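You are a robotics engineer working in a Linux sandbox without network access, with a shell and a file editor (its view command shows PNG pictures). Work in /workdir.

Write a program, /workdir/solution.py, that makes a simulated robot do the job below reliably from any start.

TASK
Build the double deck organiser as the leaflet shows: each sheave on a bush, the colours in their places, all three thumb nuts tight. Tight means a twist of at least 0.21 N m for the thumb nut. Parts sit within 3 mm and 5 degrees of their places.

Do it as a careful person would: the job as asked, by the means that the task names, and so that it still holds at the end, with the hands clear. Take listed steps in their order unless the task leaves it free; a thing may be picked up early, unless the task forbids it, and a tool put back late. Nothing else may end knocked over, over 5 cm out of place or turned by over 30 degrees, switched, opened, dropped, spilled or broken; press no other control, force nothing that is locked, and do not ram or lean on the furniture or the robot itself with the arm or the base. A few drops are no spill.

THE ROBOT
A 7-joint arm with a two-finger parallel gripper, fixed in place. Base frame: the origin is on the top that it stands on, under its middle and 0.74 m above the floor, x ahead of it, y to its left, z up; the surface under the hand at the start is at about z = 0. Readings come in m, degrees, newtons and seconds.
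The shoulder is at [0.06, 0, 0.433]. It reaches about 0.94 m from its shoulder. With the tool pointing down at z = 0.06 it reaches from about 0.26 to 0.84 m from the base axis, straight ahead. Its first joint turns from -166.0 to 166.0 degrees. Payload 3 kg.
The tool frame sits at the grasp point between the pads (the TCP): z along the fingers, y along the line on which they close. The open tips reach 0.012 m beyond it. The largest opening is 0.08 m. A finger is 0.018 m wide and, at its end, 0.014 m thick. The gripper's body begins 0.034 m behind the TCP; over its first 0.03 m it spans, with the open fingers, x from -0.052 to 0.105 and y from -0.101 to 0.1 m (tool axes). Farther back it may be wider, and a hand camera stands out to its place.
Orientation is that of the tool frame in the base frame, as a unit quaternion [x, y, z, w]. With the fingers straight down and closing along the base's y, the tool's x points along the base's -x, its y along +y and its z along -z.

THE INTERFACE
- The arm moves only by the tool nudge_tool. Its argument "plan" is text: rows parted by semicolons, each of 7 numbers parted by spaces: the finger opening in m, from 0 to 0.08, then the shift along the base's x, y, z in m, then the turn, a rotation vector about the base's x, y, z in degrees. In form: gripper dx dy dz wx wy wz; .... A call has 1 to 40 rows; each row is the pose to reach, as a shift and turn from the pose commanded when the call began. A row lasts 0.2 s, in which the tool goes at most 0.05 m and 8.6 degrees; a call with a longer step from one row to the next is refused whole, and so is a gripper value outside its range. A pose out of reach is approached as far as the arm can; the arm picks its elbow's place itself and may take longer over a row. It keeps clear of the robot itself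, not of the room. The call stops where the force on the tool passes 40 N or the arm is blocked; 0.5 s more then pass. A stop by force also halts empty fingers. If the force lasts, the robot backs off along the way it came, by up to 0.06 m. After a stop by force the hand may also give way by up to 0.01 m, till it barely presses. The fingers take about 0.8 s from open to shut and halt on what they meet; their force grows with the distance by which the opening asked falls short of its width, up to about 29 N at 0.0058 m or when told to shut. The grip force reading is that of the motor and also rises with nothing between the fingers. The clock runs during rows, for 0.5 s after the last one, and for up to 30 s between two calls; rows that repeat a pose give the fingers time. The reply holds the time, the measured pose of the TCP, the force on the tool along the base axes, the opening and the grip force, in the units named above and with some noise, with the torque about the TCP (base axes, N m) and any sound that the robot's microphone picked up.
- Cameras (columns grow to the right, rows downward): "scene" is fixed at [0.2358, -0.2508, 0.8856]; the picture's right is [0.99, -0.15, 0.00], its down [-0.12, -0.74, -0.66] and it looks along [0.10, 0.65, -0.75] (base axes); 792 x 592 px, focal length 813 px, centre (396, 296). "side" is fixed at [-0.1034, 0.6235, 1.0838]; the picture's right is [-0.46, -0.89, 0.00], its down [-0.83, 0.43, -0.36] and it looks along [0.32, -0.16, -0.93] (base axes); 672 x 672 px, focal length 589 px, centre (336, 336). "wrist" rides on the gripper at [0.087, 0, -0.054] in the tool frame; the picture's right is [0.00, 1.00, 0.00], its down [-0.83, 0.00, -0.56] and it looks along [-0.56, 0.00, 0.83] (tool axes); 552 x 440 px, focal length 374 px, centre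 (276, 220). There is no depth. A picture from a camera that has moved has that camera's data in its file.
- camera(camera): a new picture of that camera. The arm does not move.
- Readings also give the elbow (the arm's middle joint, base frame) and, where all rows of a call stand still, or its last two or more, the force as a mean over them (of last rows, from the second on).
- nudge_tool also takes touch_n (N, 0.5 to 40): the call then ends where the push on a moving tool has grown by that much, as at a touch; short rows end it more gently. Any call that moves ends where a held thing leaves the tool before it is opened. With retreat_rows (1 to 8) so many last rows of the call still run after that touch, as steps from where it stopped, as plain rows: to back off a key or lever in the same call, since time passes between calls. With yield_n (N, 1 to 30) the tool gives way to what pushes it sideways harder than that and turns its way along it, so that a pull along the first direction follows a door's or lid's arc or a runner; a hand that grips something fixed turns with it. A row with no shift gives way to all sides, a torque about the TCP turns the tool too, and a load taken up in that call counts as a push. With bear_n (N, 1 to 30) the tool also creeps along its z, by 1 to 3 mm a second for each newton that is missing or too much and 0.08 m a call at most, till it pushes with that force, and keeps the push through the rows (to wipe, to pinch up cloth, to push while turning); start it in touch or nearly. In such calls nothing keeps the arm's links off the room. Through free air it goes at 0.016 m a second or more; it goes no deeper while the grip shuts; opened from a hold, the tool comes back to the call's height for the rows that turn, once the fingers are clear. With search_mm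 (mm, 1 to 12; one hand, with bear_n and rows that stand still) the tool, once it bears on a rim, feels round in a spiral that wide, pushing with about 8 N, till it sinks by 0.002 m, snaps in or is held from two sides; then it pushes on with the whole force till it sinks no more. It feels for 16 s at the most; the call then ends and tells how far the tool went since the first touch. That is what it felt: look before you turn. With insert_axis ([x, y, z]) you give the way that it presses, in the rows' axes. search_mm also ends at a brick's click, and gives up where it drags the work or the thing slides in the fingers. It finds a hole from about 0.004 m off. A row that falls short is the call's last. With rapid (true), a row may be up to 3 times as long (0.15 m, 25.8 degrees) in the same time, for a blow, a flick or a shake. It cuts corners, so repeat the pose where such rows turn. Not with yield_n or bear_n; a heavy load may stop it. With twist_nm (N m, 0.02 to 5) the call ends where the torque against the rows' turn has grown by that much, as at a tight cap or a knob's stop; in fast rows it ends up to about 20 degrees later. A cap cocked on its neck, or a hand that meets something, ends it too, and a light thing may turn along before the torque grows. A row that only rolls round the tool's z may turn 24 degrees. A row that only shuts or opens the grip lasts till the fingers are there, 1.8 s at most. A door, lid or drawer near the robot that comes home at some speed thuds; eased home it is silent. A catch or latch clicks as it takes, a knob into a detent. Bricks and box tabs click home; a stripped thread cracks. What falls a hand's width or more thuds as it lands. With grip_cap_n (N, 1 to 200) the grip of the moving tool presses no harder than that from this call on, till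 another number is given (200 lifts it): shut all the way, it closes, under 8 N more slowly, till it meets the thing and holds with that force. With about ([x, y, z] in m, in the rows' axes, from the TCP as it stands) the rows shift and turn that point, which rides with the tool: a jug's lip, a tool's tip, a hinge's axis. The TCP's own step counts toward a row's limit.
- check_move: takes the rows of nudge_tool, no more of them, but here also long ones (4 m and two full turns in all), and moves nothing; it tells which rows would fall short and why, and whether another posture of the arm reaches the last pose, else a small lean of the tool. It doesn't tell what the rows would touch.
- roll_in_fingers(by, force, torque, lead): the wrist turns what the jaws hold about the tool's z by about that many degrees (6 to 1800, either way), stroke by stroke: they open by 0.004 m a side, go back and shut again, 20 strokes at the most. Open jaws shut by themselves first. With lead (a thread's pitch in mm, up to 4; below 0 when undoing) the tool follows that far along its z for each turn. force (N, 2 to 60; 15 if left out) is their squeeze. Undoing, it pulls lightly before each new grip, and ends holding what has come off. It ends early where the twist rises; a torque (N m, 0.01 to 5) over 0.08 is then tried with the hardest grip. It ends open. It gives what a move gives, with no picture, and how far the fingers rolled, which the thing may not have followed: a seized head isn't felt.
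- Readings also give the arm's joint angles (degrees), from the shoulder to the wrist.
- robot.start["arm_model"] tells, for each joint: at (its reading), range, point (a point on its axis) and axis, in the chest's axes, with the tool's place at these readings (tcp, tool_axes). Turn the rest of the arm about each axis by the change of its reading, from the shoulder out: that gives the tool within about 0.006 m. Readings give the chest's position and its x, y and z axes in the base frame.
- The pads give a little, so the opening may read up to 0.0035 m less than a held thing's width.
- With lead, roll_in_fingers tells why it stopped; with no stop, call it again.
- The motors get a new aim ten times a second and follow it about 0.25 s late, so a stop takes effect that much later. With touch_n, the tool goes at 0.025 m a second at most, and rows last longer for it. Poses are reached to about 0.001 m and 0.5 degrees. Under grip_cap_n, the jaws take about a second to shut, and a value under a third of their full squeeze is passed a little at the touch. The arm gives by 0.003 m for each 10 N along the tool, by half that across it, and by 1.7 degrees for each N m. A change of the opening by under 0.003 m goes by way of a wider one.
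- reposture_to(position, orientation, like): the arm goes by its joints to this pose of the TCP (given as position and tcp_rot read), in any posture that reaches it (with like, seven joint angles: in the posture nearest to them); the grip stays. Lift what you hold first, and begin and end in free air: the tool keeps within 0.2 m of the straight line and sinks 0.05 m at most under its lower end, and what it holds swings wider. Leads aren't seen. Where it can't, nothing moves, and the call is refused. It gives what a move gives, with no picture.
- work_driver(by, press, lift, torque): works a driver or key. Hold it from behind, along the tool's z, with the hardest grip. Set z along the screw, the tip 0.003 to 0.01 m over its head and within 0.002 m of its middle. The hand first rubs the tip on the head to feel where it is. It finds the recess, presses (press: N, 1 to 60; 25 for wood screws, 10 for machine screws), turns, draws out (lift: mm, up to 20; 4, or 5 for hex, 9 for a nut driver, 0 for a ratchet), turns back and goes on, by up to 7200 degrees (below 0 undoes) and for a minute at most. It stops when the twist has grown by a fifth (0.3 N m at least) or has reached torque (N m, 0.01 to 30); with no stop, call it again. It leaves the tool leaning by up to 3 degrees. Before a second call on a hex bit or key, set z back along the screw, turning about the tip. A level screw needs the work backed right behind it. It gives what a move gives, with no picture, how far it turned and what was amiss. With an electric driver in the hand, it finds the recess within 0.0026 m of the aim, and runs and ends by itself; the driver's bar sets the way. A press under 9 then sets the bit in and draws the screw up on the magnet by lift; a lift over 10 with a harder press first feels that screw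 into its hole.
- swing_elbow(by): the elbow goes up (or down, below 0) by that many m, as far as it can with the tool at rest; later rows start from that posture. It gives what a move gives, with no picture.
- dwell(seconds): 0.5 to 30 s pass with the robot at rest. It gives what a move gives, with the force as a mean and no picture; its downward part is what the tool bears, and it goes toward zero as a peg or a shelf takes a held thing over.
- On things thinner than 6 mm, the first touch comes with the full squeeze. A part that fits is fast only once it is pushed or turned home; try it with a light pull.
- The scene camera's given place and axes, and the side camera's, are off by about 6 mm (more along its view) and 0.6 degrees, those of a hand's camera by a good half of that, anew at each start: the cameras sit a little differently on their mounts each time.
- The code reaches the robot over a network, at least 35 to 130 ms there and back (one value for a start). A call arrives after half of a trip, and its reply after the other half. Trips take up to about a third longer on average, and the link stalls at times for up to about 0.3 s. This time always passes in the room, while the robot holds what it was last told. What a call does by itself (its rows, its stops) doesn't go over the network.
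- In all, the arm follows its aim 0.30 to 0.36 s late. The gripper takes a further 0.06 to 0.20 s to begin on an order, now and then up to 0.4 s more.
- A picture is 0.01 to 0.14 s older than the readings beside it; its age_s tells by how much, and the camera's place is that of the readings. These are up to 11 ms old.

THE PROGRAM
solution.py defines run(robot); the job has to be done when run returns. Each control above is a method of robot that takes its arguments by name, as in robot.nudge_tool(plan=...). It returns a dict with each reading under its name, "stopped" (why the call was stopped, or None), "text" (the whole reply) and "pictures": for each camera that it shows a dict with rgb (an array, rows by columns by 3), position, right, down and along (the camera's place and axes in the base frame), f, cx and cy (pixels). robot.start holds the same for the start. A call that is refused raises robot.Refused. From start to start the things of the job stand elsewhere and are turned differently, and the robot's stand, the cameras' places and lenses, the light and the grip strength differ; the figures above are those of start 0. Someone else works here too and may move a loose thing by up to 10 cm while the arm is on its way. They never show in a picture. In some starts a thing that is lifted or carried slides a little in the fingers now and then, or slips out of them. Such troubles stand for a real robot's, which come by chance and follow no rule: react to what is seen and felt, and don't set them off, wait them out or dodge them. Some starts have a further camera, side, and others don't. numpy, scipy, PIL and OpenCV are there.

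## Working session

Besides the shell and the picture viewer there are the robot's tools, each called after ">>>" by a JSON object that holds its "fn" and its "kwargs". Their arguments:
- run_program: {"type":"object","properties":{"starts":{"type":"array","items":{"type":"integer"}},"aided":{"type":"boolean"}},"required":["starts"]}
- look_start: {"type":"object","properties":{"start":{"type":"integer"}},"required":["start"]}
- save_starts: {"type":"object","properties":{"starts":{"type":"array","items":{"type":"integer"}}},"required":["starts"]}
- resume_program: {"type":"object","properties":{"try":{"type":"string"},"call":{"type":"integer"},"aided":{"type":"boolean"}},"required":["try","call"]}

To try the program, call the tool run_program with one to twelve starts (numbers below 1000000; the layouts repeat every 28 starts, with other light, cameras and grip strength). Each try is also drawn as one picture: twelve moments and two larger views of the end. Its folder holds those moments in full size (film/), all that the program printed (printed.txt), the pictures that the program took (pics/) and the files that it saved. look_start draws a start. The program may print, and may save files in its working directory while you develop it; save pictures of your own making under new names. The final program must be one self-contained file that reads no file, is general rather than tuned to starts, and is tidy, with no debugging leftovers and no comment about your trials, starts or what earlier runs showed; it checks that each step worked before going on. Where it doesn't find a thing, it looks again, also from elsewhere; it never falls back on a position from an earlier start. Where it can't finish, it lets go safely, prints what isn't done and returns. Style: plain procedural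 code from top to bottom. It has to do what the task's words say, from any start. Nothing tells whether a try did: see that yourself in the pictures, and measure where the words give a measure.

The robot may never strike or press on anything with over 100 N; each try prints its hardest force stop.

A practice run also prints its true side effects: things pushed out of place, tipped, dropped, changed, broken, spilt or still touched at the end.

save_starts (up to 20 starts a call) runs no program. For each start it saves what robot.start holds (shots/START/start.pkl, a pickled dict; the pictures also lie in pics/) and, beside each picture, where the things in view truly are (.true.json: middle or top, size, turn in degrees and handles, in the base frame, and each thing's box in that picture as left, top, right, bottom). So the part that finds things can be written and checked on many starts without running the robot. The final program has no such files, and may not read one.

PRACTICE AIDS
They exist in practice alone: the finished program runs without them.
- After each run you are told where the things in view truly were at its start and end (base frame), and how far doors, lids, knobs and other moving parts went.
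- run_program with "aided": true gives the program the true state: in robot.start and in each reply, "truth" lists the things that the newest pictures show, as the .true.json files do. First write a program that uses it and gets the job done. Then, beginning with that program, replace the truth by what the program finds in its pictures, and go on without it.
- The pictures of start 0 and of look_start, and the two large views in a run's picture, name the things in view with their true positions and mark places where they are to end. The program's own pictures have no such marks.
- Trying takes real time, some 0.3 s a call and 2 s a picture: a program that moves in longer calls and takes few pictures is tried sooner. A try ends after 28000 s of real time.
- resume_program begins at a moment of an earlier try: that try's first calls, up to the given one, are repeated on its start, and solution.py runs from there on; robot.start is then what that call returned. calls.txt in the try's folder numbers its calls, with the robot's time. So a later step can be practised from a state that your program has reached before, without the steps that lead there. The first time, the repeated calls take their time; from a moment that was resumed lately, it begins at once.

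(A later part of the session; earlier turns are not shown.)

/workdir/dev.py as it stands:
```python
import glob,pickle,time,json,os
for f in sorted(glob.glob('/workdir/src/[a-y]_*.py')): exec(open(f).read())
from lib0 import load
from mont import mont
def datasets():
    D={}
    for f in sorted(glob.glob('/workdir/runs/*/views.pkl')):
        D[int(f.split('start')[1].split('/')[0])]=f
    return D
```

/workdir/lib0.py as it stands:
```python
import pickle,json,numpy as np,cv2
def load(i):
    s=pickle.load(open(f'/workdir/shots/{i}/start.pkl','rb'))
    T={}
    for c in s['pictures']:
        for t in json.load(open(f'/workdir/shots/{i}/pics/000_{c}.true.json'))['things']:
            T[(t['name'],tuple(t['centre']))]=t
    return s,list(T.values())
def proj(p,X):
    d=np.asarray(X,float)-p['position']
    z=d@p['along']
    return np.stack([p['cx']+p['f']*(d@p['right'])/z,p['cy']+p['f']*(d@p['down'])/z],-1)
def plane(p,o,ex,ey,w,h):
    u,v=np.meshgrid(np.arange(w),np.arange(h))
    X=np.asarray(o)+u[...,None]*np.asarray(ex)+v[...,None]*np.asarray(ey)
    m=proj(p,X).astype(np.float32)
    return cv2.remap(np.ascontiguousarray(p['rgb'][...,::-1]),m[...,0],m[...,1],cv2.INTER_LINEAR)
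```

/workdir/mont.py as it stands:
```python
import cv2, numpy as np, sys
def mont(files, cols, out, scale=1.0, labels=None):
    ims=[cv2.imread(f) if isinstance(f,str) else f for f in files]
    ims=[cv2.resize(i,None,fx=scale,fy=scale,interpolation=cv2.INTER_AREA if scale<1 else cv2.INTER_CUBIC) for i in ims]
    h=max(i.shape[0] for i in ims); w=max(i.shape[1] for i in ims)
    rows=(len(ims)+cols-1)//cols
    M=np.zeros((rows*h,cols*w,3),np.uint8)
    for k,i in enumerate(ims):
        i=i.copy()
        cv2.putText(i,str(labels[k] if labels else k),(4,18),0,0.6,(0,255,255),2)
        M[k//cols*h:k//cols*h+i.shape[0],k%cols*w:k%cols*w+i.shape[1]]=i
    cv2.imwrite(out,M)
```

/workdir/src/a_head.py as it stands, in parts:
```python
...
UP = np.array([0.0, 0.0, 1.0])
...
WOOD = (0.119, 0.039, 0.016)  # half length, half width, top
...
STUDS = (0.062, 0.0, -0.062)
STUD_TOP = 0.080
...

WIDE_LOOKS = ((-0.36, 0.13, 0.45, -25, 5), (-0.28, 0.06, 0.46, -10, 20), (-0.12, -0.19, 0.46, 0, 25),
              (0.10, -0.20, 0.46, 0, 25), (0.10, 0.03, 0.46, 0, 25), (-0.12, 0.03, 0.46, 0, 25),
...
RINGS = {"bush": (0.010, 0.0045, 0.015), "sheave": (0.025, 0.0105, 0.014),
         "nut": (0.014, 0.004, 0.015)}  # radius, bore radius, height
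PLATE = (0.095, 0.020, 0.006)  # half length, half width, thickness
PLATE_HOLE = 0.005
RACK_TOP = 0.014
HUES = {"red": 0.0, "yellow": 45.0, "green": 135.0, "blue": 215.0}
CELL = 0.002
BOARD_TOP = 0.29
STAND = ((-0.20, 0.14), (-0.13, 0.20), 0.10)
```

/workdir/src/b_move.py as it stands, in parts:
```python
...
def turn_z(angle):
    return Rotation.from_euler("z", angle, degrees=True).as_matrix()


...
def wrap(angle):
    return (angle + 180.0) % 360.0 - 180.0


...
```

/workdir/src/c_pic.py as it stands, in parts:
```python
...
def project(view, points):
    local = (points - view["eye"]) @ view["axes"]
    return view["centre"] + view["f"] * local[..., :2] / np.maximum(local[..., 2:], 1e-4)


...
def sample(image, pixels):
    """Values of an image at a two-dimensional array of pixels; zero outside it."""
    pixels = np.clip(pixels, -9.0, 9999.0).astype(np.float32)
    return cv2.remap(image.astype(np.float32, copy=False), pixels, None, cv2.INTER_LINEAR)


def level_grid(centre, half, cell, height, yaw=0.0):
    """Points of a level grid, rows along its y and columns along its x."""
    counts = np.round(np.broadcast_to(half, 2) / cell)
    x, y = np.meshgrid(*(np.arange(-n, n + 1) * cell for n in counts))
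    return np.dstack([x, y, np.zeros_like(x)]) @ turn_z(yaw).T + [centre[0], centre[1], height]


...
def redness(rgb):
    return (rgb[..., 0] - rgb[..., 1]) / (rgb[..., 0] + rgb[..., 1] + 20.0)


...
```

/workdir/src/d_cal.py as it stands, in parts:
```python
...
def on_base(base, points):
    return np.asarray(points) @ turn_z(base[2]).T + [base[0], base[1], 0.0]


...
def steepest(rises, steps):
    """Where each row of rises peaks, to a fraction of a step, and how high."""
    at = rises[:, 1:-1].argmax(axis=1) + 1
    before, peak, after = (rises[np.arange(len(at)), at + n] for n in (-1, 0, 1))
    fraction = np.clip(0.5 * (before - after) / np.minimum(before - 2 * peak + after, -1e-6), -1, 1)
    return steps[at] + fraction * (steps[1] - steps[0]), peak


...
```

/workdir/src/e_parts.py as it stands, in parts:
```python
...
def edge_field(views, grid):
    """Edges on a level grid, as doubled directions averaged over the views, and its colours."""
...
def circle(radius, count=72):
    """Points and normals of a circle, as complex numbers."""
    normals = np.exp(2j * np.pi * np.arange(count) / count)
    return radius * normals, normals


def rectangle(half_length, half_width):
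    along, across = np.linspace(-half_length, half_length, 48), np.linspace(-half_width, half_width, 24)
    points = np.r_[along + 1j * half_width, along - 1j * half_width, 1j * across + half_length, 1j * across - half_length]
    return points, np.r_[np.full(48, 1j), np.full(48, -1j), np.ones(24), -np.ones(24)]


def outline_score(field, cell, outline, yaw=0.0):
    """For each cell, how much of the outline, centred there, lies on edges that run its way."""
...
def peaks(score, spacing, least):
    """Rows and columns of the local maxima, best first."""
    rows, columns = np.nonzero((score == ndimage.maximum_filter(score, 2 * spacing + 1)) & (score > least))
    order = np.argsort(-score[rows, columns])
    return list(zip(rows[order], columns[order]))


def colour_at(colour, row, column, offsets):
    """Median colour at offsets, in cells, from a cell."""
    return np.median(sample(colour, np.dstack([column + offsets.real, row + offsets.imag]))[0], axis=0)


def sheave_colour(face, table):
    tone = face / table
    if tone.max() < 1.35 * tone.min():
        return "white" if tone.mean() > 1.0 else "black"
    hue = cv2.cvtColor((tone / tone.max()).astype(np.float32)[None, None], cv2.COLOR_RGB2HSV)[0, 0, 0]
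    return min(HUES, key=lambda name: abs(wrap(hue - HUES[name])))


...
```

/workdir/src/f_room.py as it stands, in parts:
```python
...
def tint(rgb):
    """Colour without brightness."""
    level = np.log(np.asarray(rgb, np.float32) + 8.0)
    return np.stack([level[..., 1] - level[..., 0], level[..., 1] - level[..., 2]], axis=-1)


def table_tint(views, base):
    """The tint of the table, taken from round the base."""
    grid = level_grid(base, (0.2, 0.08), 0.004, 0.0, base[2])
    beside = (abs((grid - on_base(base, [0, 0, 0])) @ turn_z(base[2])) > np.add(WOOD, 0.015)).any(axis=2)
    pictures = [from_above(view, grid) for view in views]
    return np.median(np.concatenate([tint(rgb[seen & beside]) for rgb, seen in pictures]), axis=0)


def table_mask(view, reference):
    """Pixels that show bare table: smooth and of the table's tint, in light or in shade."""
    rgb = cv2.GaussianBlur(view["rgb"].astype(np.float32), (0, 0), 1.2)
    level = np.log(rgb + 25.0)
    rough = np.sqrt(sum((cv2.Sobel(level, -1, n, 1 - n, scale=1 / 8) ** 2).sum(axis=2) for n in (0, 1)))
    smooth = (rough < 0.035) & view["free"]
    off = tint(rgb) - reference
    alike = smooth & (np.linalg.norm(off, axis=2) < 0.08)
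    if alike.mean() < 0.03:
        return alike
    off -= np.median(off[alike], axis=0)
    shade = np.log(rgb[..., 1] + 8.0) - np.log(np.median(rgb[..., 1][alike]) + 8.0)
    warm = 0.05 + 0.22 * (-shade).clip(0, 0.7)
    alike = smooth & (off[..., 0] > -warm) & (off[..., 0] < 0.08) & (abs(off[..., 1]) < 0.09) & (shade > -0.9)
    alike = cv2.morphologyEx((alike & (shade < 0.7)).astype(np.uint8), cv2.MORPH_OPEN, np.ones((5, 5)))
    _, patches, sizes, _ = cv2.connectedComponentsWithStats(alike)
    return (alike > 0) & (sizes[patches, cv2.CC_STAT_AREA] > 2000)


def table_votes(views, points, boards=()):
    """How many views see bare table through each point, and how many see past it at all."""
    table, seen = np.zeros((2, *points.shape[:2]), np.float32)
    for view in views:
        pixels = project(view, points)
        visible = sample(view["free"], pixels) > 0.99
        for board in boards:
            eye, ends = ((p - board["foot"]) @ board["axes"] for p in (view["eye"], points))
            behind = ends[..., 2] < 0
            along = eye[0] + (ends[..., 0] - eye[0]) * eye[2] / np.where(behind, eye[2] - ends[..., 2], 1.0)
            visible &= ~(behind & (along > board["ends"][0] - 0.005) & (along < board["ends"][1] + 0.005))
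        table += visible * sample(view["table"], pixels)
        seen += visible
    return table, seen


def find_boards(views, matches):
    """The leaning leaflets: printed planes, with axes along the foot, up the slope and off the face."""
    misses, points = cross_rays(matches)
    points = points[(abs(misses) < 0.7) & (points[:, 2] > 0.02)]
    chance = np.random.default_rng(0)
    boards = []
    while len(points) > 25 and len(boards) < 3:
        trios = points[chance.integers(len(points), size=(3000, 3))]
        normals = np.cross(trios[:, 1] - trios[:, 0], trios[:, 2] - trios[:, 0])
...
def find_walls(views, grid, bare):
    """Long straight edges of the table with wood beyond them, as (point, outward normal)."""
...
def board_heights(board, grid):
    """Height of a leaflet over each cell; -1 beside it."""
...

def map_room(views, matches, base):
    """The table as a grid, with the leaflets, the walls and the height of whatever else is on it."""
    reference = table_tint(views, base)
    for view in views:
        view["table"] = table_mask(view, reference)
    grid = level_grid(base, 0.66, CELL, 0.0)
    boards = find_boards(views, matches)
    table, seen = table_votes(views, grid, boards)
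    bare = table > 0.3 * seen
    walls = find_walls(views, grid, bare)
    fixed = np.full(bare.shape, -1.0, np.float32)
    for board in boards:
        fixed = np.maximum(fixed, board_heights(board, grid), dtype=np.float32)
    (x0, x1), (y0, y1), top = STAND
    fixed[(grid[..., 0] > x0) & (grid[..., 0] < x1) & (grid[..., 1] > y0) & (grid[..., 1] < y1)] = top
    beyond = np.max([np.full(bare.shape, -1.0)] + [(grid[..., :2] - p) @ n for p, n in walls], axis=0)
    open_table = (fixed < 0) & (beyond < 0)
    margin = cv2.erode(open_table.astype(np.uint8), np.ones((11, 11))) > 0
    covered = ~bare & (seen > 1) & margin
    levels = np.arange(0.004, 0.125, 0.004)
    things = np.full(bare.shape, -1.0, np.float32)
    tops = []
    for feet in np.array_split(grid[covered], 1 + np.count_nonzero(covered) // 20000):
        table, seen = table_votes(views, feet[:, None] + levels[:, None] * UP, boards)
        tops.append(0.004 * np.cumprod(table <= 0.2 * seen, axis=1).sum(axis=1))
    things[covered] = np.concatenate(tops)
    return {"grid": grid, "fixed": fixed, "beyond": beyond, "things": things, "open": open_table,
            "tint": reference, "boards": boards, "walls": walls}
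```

View /workdir/v/a.png

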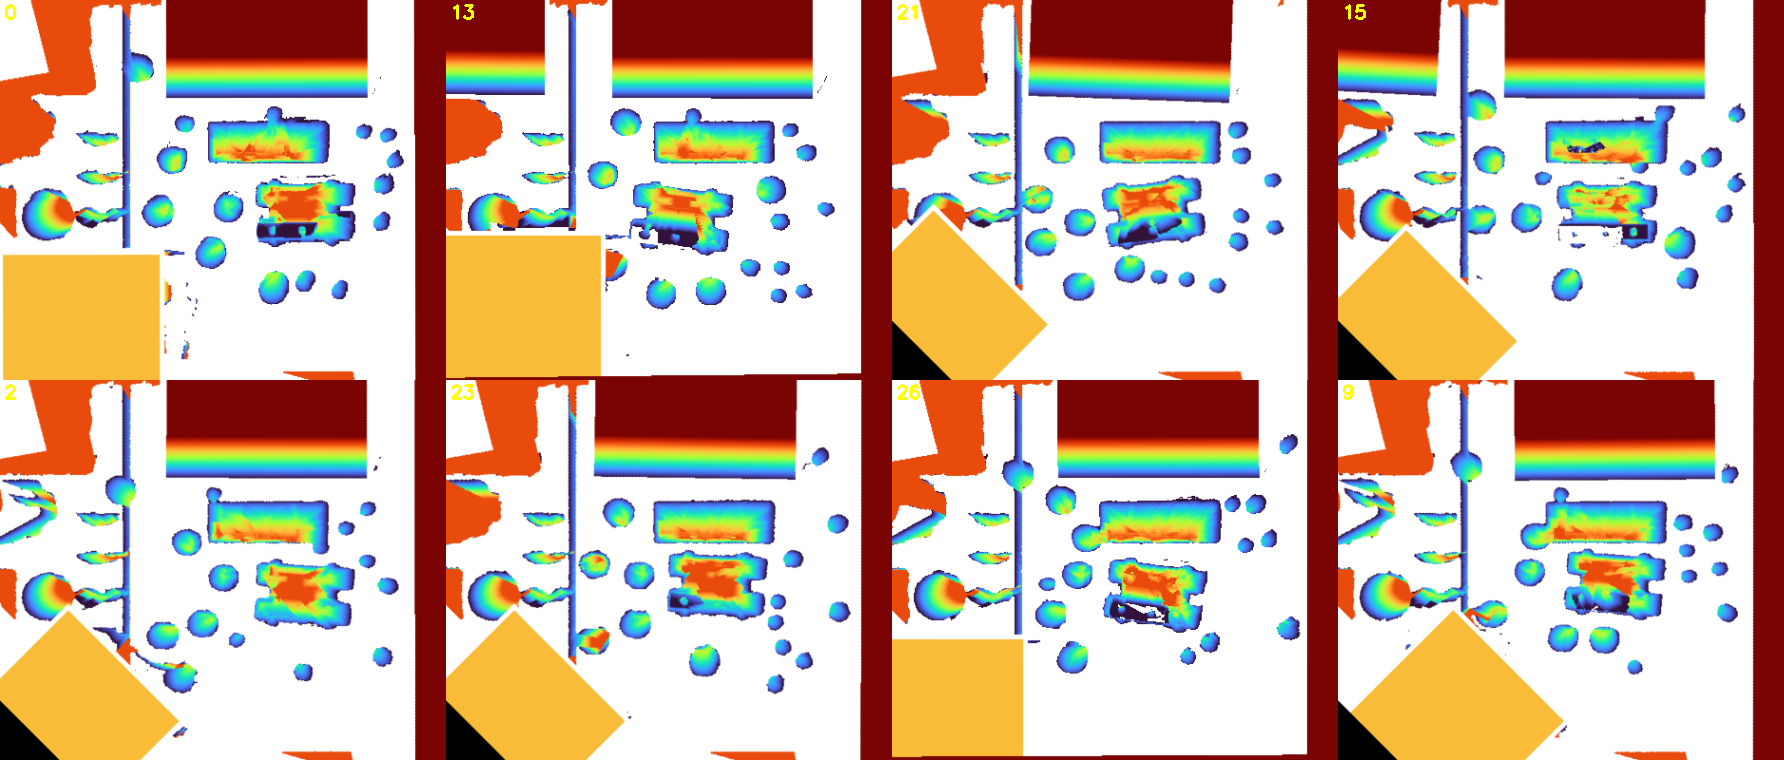

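```bash
cd /workdir; python - <<'E'
s=open('src/f_room.py').read()
s=s.replace("& (shade > -0.9)","& (shade > -1.2)")
s=s.replace('''    return (alike > 0) & (sizes[patches, cv2.CC_STAT_AREA] > 2000)
''','''    table = ((alike > 0) & (sizes[patches, cv2.CC_STAT_AREA] > 2000)).astype(np.uint8)
    hue = cv2.cvtColor(rgb / 255.0, cv2.COLOR_RGB2HSV)[..., 0]
    tape = cv2.dilate(((redness(rgb) > 0.1) & (hue > 16) & (hue < 40)).astype(np.uint8), np.ones((11, 11)))
    return (table | (tape & cv2.morphologyEx(table, cv2.MORPH_CLOSE, np.ones((21, 21))))) > 0
''').replace("Pixels that show bare table: smooth and of the table's tint, in light or in shade.","Pixels that show bare table, smooth and of its tint in light or shade, or tape on it.")
a=s.index("def table_votes"); b=s.index("def find_boards")
s=s[:a]+'''def table_votes(views, points):
    """How many views see bare table through each point, and how many can tell at all."""
    table, seen = np.zeros((2, *points.shape[:2]), np.float32)
    for view in views:
        pixels = project(view, points)
        visible = sample(view["telling"], pixels) > 0.99
        table += visible * sample(view["table"], pixels)
        seen += visible
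    return table, seen


def discount(views, points):
    """Pixels that show a known thing, the hull of these points, tell nothing of the table."""
    for view in views:
        ahead = points[(points - view["eye"]) @ view["axes"][:, 2] > 0.03]
        if len(ahead) > 2:
            hull = cv2.convexHull(project(view, ahead).round().astype(np.int32))
            cv2.fillConvexPoly(view["telling"], hull, 0)
            cv2.polylines(view["telling"], [hull], True, 0, 9)


def block(low, high, spacing):
    """Points on the faces of a box."""
    axes = [np.linspace(a, b, 2 + int((b - a) / spacing)) for a, b in zip(low, high)]
    points = np.stack(np.meshgrid(*axes), axis=-1).reshape(-1, 3)
    return points[(np.isclose(points, low) | np.isclose(points, high)).any(axis=1)]


def drum(radius, low, high, spacing):
    """Points on the side of a cylinder about z."""
    ring = circle(radius, int(2 * np.pi * radius / spacing) + 1)[0]
    return np.array([[p.real, p.imag, z] for z in np.linspace(low, high, 2 + int((high - low) / spacing)) for p in ring])


def body(part):
    """Points on a part's surface, from the middle of its underside."""
    if part["kind"] == "plate":
        return block((-PLATE[0], -PLATE[1], 0), PLATE, 0.007) @ turn_z(part["yaw"]).T
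    radius, _, height = RINGS[part["kind"]]
    if part["lying"]:
        return (drum(radius, -height / 2, height / 2, 0.005)[:, ::-1] + radius * UP) @ turn_z(part["yaw"]).T
    return drum(radius, 0, height, 0.005)


def rack_under(plate):
    """Points round the stretch of the rack on which a plate lies."""
    return block((-0.072, -0.036, 0), (0.072, 0.036, RACK_TOP), 0.03) @ turn_z(plate["yaw"]).T + plate["at"] * [1, 1, 0]


'''+s[b:]
a=s.index("def map_room")
s=s[:a]+'''def map_room(views, matches, base, reference):
    """The table as a grid, with the leaflets, the robot's stand and the walls."""
    for view in views:
        view["table"], view["telling"] = table_mask(view, reference), view["free"].astype(np.uint8)
    grid = level_grid(base, 0.66, CELL, 0.0)
    fixed = np.full(grid.shape[:2], -1.0, np.float32)
    for board in find_boards(views, matches):
        fixed = np.maximum(fixed, board_heights(board, grid), dtype=np.float32)
        face = block((board["ends"][0], 0, -0.001), (board["ends"][1], BOARD_TOP / board["axes"][2, 1], 0), 0.04)
        discount(views, face @ board["axes"].T + board["foot"])
    low, high = STAND
    fixed[((grid > low) & (grid < high))[..., :2].all(axis=2)] = high[2]
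    discount(views, block(low, high, 0.05))
    table, seen = table_votes(views, grid)
    beyond = np.full(fixed.shape, -1.0)
    for point, normal in find_walls(views, grid, table > 0.3 * seen):
        beyond = np.maximum(beyond, (grid[..., :2] - point) @ normal)
    return {"grid": grid, "fixed": fixed, "beyond": beyond, "open": (fixed < 0) & (beyond < 0)}


def map_other_things(room, views, base, parts):
    """Add whatever else stands on the table, as high as no view sees the table through it."""
    discount(views, on_base(base, block((-WOOD[0], -WOOD[1], 0), WOOD, 0.05)))
    discount(views, on_base(base, block((STUDS[2], -0.004, 0), (STUDS[0], 0.004, STUD_TOP), 0.05)))
    for part in parts:
        discount(views, body(part) + part["at"])
        if part["kind"] == "plate":
            discount(views, rack_under(part))
    table, seen = table_votes(views, room["grid"])
    covered = (table <= 0.3 * seen) & (seen > 1) & (cv2.erode(room["open"].astype(np.uint8), np.ones((11, 11))) > 0)
    levels, tops = np.arange(0.004, 0.125, 0.004), []
    for feet in np.array_split(room["grid"][covered], 1 + np.count_nonzero(covered) // 20000):
        table, seen = table_votes(views, feet[:, None] + levels[:, None] * UP)
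        tops.append(0.004 * np.cumprod((table <= 0.2 * seen) & (seen > 1), axis=1).sum(axis=1))
    things = np.full(covered.shape, -1.0, np.float32)
    things[covered] = np.concatenate(tops)
    things[things < 0.034] = -1.0
    room["fixed"] = np.maximum(room["fixed"], cv2.dilate(things, disc(2)))


def disc(radius):
    return (np.hypot(*np.mgrid[-radius:radius + 1, -radius:radius + 1]) <= radius + 0.3).astype(np.uint8)


def cells(room, points):
    """Rows and columns of the room's grid under these points."""
    index = np.rint((points[..., :2] - room["grid"][0, 0, :2]) / CELL).astype(np.int32).clip(0, len(room["grid"]) - 1)
    return index[..., 1], index[..., 0]
'''
open('src/f_room.py','w').write(s)

s=open('src/a_head.py').read()
s=s.replace("STAND = ((-0.20, 0.14), (-0.13, 0.20), 0.10)","STAND = ((-0.20, -0.13, 0.06), (0.135, 0.20, 0.10))  # corners of the slab under the robot")
s=s.replace("WIDE_LOOKS = ((-0.36, 0.13, 0.45, -25, 5),","WIDE_LOOKS = ((-0.42, 0.14, 0.45, -30, 5), (-0.33, 0.17, 0.45, -5, 3),")
open('src/a_head.py','w').write(s)

s=open('src/e_parts.py').read()
a=s.index("def sheave_colour")
s=s[:a]+'''def sheave_colour(tone):
    """The name of a colour, given as a multiple of the table's."""
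    hue = cv2.cvtColor((tone / tone.max()).astype(np.float32)[None, None], cv2.COLOR_RGB2HSV)[0, 0, 0]
    name = min(HUES, key=lambda colour: abs(wrap(hue - HUES[colour])))
    if tone.max() > (1.15 if name == "green" else 1.5) * tone.min():
        return name
    return "white" if tone.mean() > 1.0 else "black"


def summit(score, grid, row, column):
    """Place of a peak, finer than the grid."""
    shift = np.zeros(2)
    if 0 < row < len(score) - 1 and 0 < column < len(score.T) - 1:
        lines = np.array([score[row, column - 1:column + 2], score[row - 1:row + 2, column]])
        shift = steepest(lines, np.arange(-1.0, 2.0))[0]
    return grid[row, column, :2] + shift * np.linalg.norm(grid[0, 1] - grid[0, 0])


def table_round(colour, row, column, offsets, reference):
    """The table's colour round a thing, and the share of its surroundings that is table."""
    ring = sample(colour, np.dstack([column + offsets.real, row + offsets.imag]))[0]
    alike = (np.linalg.norm(tint(ring) - reference, axis=1) < 0.16) & (ring.min(axis=1) > 15)
    return (np.percentile(ring[alike], 70, axis=0) if alike.any() else np.ones(3)), alike.mean()


def find_rings(views, centre, half, cell, reference):
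    """Bushes, sheaves and nuts that lie flat on the table."""
    grid = level_grid(centre, half, cell, 0.0143)
    field, colour = edge_field(views, grid)
    found = []
    for kind, (radius, bore, _) in RINGS.items():
        rim, hole = (outline_score(field, cell, circle(r)).clip(0) for r in (radius - 0.0004, bore + 0.0002))
        score = np.sqrt(rim * hole)
        for row, column in peaks(score, int(radius / cell), 0.4):
            table, share = table_round(colour, row, column, circle((radius + 0.014) / cell)[0], reference)
            tone = (colour_at(colour, row, column, circle((radius + bore) / 2 / cell)[0]) + 1.0) / table
            brass = tone[1] > 1.28 * tone[2]
            if share > 0.3 and (kind == "sheave" or brass == (kind == "bush")):
                found.append({"kind": kind, "name": sheave_colour(tone) + " sheave" if kind == "sheave" else kind,
                              "at": np.r_[summit(score, grid, row, column), 0.0], "yaw": 0.0, "lying": False,
                              "score": float(score[row, column])})
    return found


def plate_outline():
    holes = [(circle(PLATE_HOLE, 24)[0] + x, circle(PLATE_HOLE, 24)[1]) for x in STUDS]
    return tuple(np.concatenate(both) for both in zip(rectangle(*PLATE[:2]), *holes))


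def find_plates(views, centre, half, cell, reference, yaws=range(0, 180, 2)):
    """Plates that lie level, on the rack or on the table."""
    found = []
    for rest in (RACK_TOP, 0.0):
        grid = level_grid(centre, half, cell, rest + PLATE[2] - 0.0003)
        field, colour = edge_field(views, grid)
        scores = np.array([outline_score(field, cell, plate_outline(), yaw) for yaw in yaws])
        for row, column in peaks(scores.max(axis=0), int(0.02 / cell), 0.35):
            best = scores[:, row, column].argmax()
            turn = np.exp(1j * np.radians(yaws[best])) / cell
            table, share = table_round(colour, row, column, rectangle(0.11, 0.04)[0] * turn, reference)
            tone = np.mean(colour_at(colour, row, column, rectangle(0.085, 0.012)[0] * turn) / table)
            if share > 0.15:
                found.append({"kind": "plate", "name": "middle plate" if tone > 0.85 else "cover plate",
                              "at": np.r_[summit(scores[best], grid, row, column), rest], "yaw": float(yaws[best]),
                              "lying": False, "score": float(scores[best, row, column]), "tone": tone})
    return found


def overlap(first, second):
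    if first["kind"] == "plate":
        first, second = second, first
    offset = (first["at"] - second["at"]) @ turn_z(second["yaw"])
    if second["kind"] == "plate":
        return abs(offset[0]) < PLATE[0] and abs(offset[1]) < PLATE[1] + 0.004
    return np.hypot(*offset[:2]) < 0.8 * (RINGS[first["kind"]][0] + RINGS[second["kind"]][0])


def sift_finds(job, found):
    """Keep the finds that lie on the open table; where two overlap, the clearer one."""
    kept = []
    for part in sorted(found, key=lambda p: -p["score"] - (p["kind"] == "plate")):
        off_base = abs((part["at"] - on_base(job["base"], [0, 0, 0])) @ turn_z(job["base"][2]))[:2] > WOOD[:2]
        if (job["room"]["open"][cells(job["room"], part["at"])] and off_base.any()
                and not any(overlap(part, other) for other in kept)):
            kept.append(part)
    return kept
'''
open('src/e_parts.py','w').write(s)
E
cat > t.py <<'E'
exec(open('dev.py').read())
o=[]
for s in datasets():
    V,M,m,B=pickle.load(open(f'v/cal{s}.pkl','rb')); t=time.time(); _,T=load(s)
    ref=table_tint(V,B); W=V[:10]
    R=map_room(W,M,B,ref); job={'base':B,'room':R}; t1=time.time()
    P=sift_finds(job,find_rings(W,B,.5,.001,ref)+find_plates(W,B,.45,.002,ref)); t2=time.time()
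    map_other_things(R,W,B,P)
    w=[]
    for f in P:
        d=[np.linalg.norm(f['at'][:2]-t['centre'][:2]) if f['name'] in t['name'] else 9 for t in T]; k=np.argmin(d)
        q=(f['at']-[B[0],B[1],0])@turn_z(B[2])
        if d[k]>.003: w.append(f"?{f['name']}{f['score']:.2f}({q[0]:.3f},{-q[1]:.3f})")
        elif f['kind']=='plate': w.append(f"{f['name'][:3]} {f['score']:.2f} tone {f['tone']:.2f} z{f['at'][2]} e{d[k]*1e3:.1f}")
    print(s,len(P),np.round([t1-t,t2-t1,time.time()-t2],1),*w)
    H=R['fixed'].copy(); H[R['beyond']>0]=.3
    im=cv2.applyColorMap((H.clip(0,.15)/.15*255).astype(np.uint8),cv2.COLORMAP_TURBO); im[H<0]=255
    for p in P: r,c=cells(R,body(p)+p['at']); im[r,c]=0
    o.append(cv2.warpAffine(im,cv2.getRotationMatrix2D((330,330),B[2],1),(661,661))[180:580,50:520])
    pickle.dump((R,P,ref),open(f'v/room{s}.pkl','wb'))
mont(o,4,'v/a.png',0.9,list(datasets()))
E
python t.py
```

```text
0 20 [1.6 7.8 0.8] mid 0.83 tone 1.37 z0.014 e1.3 cov 0.69 tone 0.33 z0.014 e0.8 ?cover plate0.37(-0.395,0.200) ?nut0.74(0.077,-0.297) ?black sheave0.53(-0.466,-0.158) ?bush0.44(-0.494,0.074)
13 19 [1.6 7.7 0.6] mid 0.86 tone 1.52 z0.014 e0.6 cov 0.61 tone 0.44 z0.014 e0.2 ?nut0.85(0.077,-0.263) ?black sheave0.50(-0.467,-0.157) ?bush0.41(-0.494,0.074)
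21 19 [1.5 7.7 0.9] mid 0.89 tone 1.56 z0.014 e0.4 cov 0.66 tone 0.42 z0.014 e0.7 ?nut0.68(0.163,0.026) ?nut0.51(-0.629,0.044) ?bush0.41(-0.494,0.074)
15 19 [1.5 8.4 0.7] mid 0.86 tone 1.48 z0.014 e0.7 cov 0.67 tone 0.37 z0.014 e0.5 ?nut0.63(0.123,0.062) ?nut0.62(-0.634,0.046) ?black sheave0.51(-0.465,-0.157)
2 20 [1.4 7.8 0.9] mid 0.87 tone 1.47 z0.014 e0.4 cov 0.68 tone 0.36 z0.014 e0.6 ?nut0.83(0.075,-0.314) ?black sheave0.54(-0.465,-0.157) ?nut0.46(-0.631,0.044) ?bush0.44(-0.494,0.074)
23 20 [1.4 7.6 0.9] mid 0.90 tone 1.50 z0.014 e0.2 cov 0.67 tone 0.42 z0.014 e0.4 ?nut0.72(0.260,-0.004) ?nut0.53(-0.633,0.046) ?black sheave0.53(-0.467,-0.158) ?bush0.41(-0.494,0.074)
26 20 [1.4 7.9 0.8] mid 0.86 tone 1.43 z0.014 e0.8 cov 0.68 tone 0.38 z0.014 e1.0 ?cover plate0.38(-0.395,0.201) ?nut0.60(0.270,-0.226) ?black sheave0.51(-0.467,-0.158) ?bush0.41(-0.494,0.074)
9 20 [1.5 8.3 0.9] mid 0.89 tone 1.56 z0.014 e0.3 cov 0.65 tone 0.46 z0.014 e0.7 ?nut0.63(0.255,-0.190) ?nut0.56(-0.634,0.045) ?black sheave0.54(-0.465,-0.156) ?bush0.41(-0.494,0.074)
```

View /workdir/v/a.png

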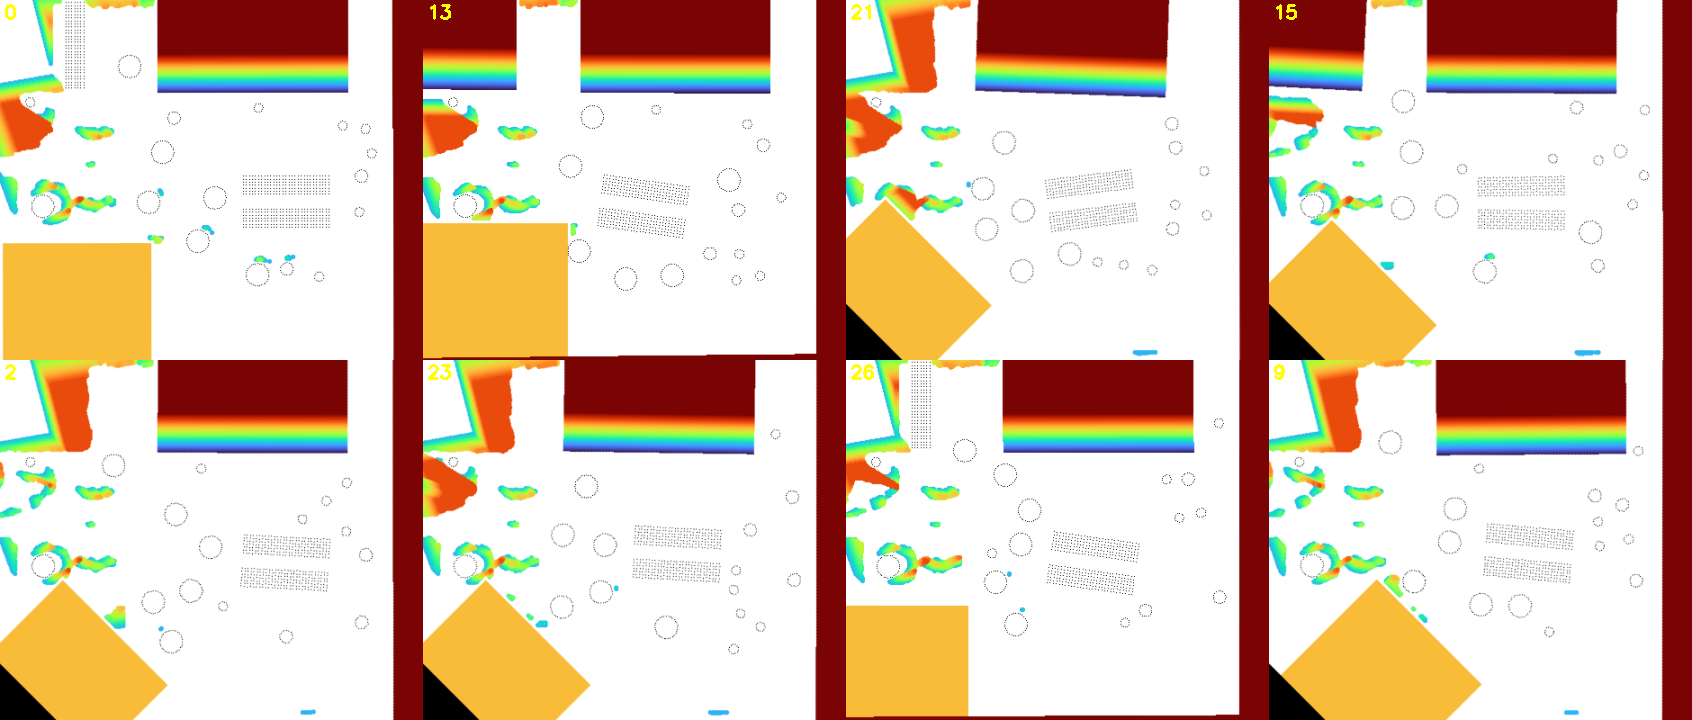

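```bash
cd /workdir && wc -l src/* && cat src/a_head.py src/b_move.py src/c_pic.py
```

```text
   44 src/a_head.py
  108 src/b_move.py
   86 src/c_pic.py
  126 src/d_cal.py
  145 src/e_parts.py
  207 src/f_room.py
   51 src/g_survey.py
   11 src/z_collect.py
   27 src/z_probe.py
  805 total
"""Build the double deck organiser: bushes, sheaves, two plates and three thumb nuts.

The wrist camera finds the base, the parts and what stands in the way. Each part is
looked at closely, gripped, felt onto its stud and checked before the next one.
Lengths are in metres and angles in degrees. A pose is (x, y, z, yaw, tilt): the tool
points down, turned by yaw, and leans by tilt about the line on which the fingers close.
"""
import cv2
import numpy as np
from scipy import ndimage
from scipy.optimize import least_squares, linear_sum_assignment
from scipy.spatial.transform import Rotation

UP = np.array([0.0, 0.0, 1.0])

# The base, in its own frame: x along the studs toward the orange label.
WOOD = (0.119, 0.039, 0.016)  # half length, half width, top
BED = (0.0946, 0.0246, 0.022)
BED_EDGE = (0.0178, 0.0203)  # heights of its outline on a side that faces the camera, and on one that does not
LABEL_X = 0.108
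STUDS = (0.062, 0.0, -0.062)
STUD_TOP = 0.080

CAMERA_IN_TOOL = np.array([0.0866, 0.0, -0.0532])
CAMERA_AXES = np.array([[0.0, -0.8262, -0.5634], [1.0, 0.0, 0.0], [0.0, -0.5634, 0.8262]])
YAW_RANGE = (-100.0, 190.0)  # what the last joint allows, counted from the tool's bearing
HIGH, NEAR = 0.40, 0.36  # height and radius at which the arm may swing before it knows the room

WIDE_LOOKS = ((-0.42, 0.14, 0.45, -30, 5), (-0.33, 0.17, 0.45, -5, 3), (-0.28, 0.06, 0.46, -10, 20), (-0.12, -0.19, 0.46, 0, 25),
              (0.10, -0.20, 0.46, 0, 25), (0.10, 0.03, 0.46, 0, 25), (-0.12, 0.03, 0.46, 0, 25),
              (0.0, 0.17, 0.44, 10, 0), (0.14, -0.16, 0.45, 90, 12), (-0.04, -0.16, 0.46, 175, 15),
              (0.14, 0.0, 0.45, 80, 12))
CLOSE_LOOKS = ((0.0, 0.0, 0.30, 90, 15), (-0.02, 0.0, 0.22, 90, 10), (0.0, 0.0, 0.22, 45, 5),
               (0.0, 0.0, 0.24, 0, 25), (0.0, 0.0, 0.22, -40, 5))

RINGS = {"bush": (0.010, 0.0045, 0.015), "sheave": (0.025, 0.0105, 0.014),
         "nut": (0.014, 0.004, 0.015)}  # radius, bore radius, height
PLATE = (0.095, 0.020, 0.006)  # half length, half width, thickness
PLATE_HOLE = 0.005
RACK_TOP = 0.014
HUES = {"red": 0.0, "yellow": 45.0, "green": 135.0, "blue": 215.0}
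CELL = 0.002
BOARD_TOP = 0.29
STAND = ((-0.20, -0.13, 0.06), (0.135, 0.20, 0.10))  # corners of the slab under the robot


# ---------------------------------------------------------------- moving the arm

def turn_z(angle):
    return Rotation.from_euler("z", angle, degrees=True).as_matrix()


def tool_axes(pose):
    """Rotation matrix of the tool at a pose, or matrices at an array of poses."""
    angles = np.asarray(pose)[..., 3:5] + [0.0, 180.0]
    return Rotation.from_euler("ZY", angles, degrees=True).as_matrix()


def bearing(point):
    return np.degrees(np.arctan2(point[1], point[0]))


def wrap(angle):
    return (angle + 180.0) % 360.0 - 180.0


def yaw_within_range(yaw, point):
    """The same yaw, counted so that the last joint stays nearest to its middle."""
    middle = bearing(point) + np.mean(YAW_RANGE)
    return middle + wrap(yaw - middle)


def shifted(pose, shift):
    return np.r_[pose[:3] + shift, pose[3:]]


def measured_axes(job):
    return Rotation.from_quat(job["reading"]["tcp_rot"]).as_matrix()


def adopt_measured_pose(job):
    """After a stop the commanded pose is no longer the one asked for."""
    reading = job["reading"]
    axes = measured_axes(job)
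    yaw = bearing(axes[:, 1]) - 90.0
    by_joint = bearing(reading["position"]) - reading["joint angles"][6]
    tilt = np.degrees(np.arctan2(axes[2, 0], -axes[2, 2]))
    job["pose"] = np.r_[reading["position"], by_joint + wrap(yaw - by_joint), tilt]
    job["axes"] = axes
    job["settled"] = 1


def between(start, goal, shares):
    """Poses on the way from start to goal; long ways bend round the robot's stand."""
    shares = np.asarray(shares)[:, None]
    poses = start + shares * (goal - start)
    ends = np.array([[np.hypot(*p[:2]), np.radians(bearing(p))] for p in (start, goal)])
    if abs(ends[1, 1] - ends[0, 1]) > 0.35:
        radius, angle = (ends[0] + shares * (ends[1] - ends[0])).T
        poses[:, 0], poses[:, 1] = radius * np.cos(angle), radius * np.sin(angle)
    return poses


def plan_text(job, poses):
    turns = Rotation.from_matrix(tool_axes(poses) @ job["axes"].T).as_rotvec(degrees=True)
    rows = np.column_stack([np.full(len(poses), job["opening"]), poses[:, :3] - job["pose"][:3], turns])
    return ";".join(" ".join(f"{value:.5f}" for value in row) for row in rows)


def send(job, poses, **options):
    """Run one call of rows. True if it ran to its end."""
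    reading = job["robot"].nudge_tool(plan=plan_text(job, poses), **options)
    job["reading"] = reading
    miss = np.array(reading["position"]) - poses[-1, :3]
    if reading["stopped"] or "out of reach" in reading["text"]:
        adopt_measured_pose(job)
        return False
    moved = np.linalg.norm(poses[-1] - job["pose"]) > 1e-6
    job["pose"], job["axes"] = poses[-1].copy(), tool_axes(poses[-1])
    if moved and np.linalg.norm(reading["force"]) < 3.0 and np.linalg.norm(miss) < 0.008:
        job["settled"] = min(job["settled"] + 1, 6)
        job["pose"][:3] += miss / job["settled"]
    return True


def move(job, goal, step=0.04, **options):
    """Go to a pose, starting and ending softly. True if nothing stopped the arm."""
    start = job["pose"].copy()
    way = between(start, goal, np.linspace(0, 1, 9))
    length = np.linalg.norm(np.diff(way[:, :3], axis=0), axis=1).max() * 8
    turn = np.linalg.norm(goal[3:] - start[3:])
    count = int(max(2, np.ceil(1.5 * max(length / step, turn / 7.5))))
    shares = np.arange(1, count + 1) / count
    poses = between(start, goal, shares ** 2 * (3 - 2 * shares))
    calls = int(np.ceil(max(count / 38, turn / 110)))
    return all(send(job, rows, **options) for rows in np.array_split(poses, calls))


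def set_fingers(job, opening):
    job["opening"] = opening
    send(job, job["pose"][None])
    return job["reading"]["opening"]


def reachable(job, waypoints):
    """Ask the arm whether it can follow these poses from where it is."""
    ends = [job["pose"], *waypoints]
    poses = []
    for start, goal in zip(ends, ends[1:]):
        count = 1 + int(max(np.linalg.norm(goal[:3] - start[:3]) / 0.15, abs(goal[3] - start[3]) / 50))
        poses.extend(between(start, goal, np.arange(1, count + 1) / count))
    return "would fall short" not in job["robot"].check_move(plan=plan_text(job, np.array(poses)))


# ---------------------------------------------------------------- pictures

def take_view(job):
    """A wrist picture with the tool's pose; the lower corners show only the fingers."""
    picture = job["robot"].camera(camera="wrist")["pictures"]["wrist"]
    axes = np.column_stack([picture["right"], picture["down"], picture["along"]])
    rgb = np.ascontiguousarray(picture["rgb"])
    height, width = rgb.shape[:2]
    rows, columns = np.mgrid[:height, :width]
    gap = 0.27 * width * job["reading"]["opening"] / 0.08 - 0.05 * width
    fingers = (rows > 0.70 * height) & (abs(columns - picture["cx"]) > gap)
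    view = {"rgb": rgb, "f": picture["f"], "centre": np.array([picture["cx"], picture["cy"]]),
            "tcp": np.array(job["reading"]["position"]), "free": ~fingers,
            "tool": Rotation.from_matrix(axes @ CAMERA_AXES.T).as_matrix()}
    return place_camera(view, job["mount"])


def place_camera(view, mount):
    """Set the camera's place and axes from the tool's pose and the mount's error."""
    view["eye"] = view["tcp"] + view["tool"] @ (CAMERA_IN_TOOL + mount[:3])
    view["axes"] = view["tool"] @ CAMERA_AXES @ cv2.Rodrigues(np.array(mount[3:6]))[0]
    return view


def project(view, points):
    local = (points - view["eye"]) @ view["axes"]
    return view["centre"] + view["f"] * local[..., :2] / np.maximum(local[..., 2:], 1e-4)


def rays(view, pixels):
    local = np.column_stack([(pixels - view["centre"]) / view["f"], np.ones(len(pixels))])
    return local @ view["axes"].T / np.linalg.norm(local, axis=1)[:, None]


def sample(image, pixels):
    """Values of an image at a two-dimensional array of pixels; zero outside it."""
    pixels = np.clip(pixels, -9.0, 9999.0).astype(np.float32)
    return cv2.remap(image.astype(np.float32, copy=False), pixels, None, cv2.INTER_LINEAR)


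def level_grid(centre, half, cell, height, yaw=0.0):
    """Points of a level grid, rows along its y and columns along its x."""
    counts = np.round(np.broadcast_to(half, 2) / cell)
    x, y = np.meshgrid(*(np.arange(-n, n + 1) * cell for n in counts))
    return np.dstack([x, y, np.zeros_like(x)]) @ turn_z(yaw).T + [centre[0], centre[1], height]


def from_above(view, grid):
    """The picture laid onto a grid, and where on the grid it shows anything."""
    pixels = project(view, grid)
    return sample(view["rgb"], pixels), sample(view["free"], pixels) > 0.99


def redness(rgb):
    return (rgb[..., 0] - rgb[..., 1]) / (rgb[..., 0] + rgb[..., 1] + 20.0)


def box_mean(image, half, cell):
    size = tuple(2 * int(round(h / cell)) + 1 for h in half)
    return cv2.blur(image, size, borderType=cv2.BORDER_CONSTANT), size[0] * size[1]


def band_mean(image, inner, outer, cell):
    (a, small), (b, large) = box_mean(image, inner, cell), box_mean(image, outer, cell)
    return (b * large - a * small) / (large - small)


def spot_base(view, centre, half, yaws, cell):
    """Best match for a dark bed in a wooden frame: (score, x, y, yaw)."""
    best = (-1.0, 0.0, 0.0, 0.0)
    for yaw in yaws:
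        grid = level_grid(centre, half, cell, 0.018, yaw)
        rgb, seen = from_above(view, grid)
        if not seen.any():
            continue
        grey = rgb.mean(axis=2)
        wood = np.clip((redness(rgb) - np.median(redness(rgb)[seen]).clip(0, 0.06) - 0.08) / 0.1, 0, 1) * seen
        dark = np.clip((0.75 - grey / np.percentile(grey[seen], 70)) / 0.25, 0, 1) * (1 - wood) * seen
        score = (band_mean(wood, (0.098, 0.027), (0.117, 0.037), cell)
                 * abs(box_mean(dark, (0.092, 0.021), cell)[0]) ** 0.5
                 * (1 - band_mean(np.maximum(wood, ~seen), (0.122, 0.043), (0.134, 0.055), cell)))
        row, column = np.unravel_index(score.argmax(), score.shape)
        best = max(best, (float(score[row, column]), *grid[row, column, :2], yaw))
    return best
```

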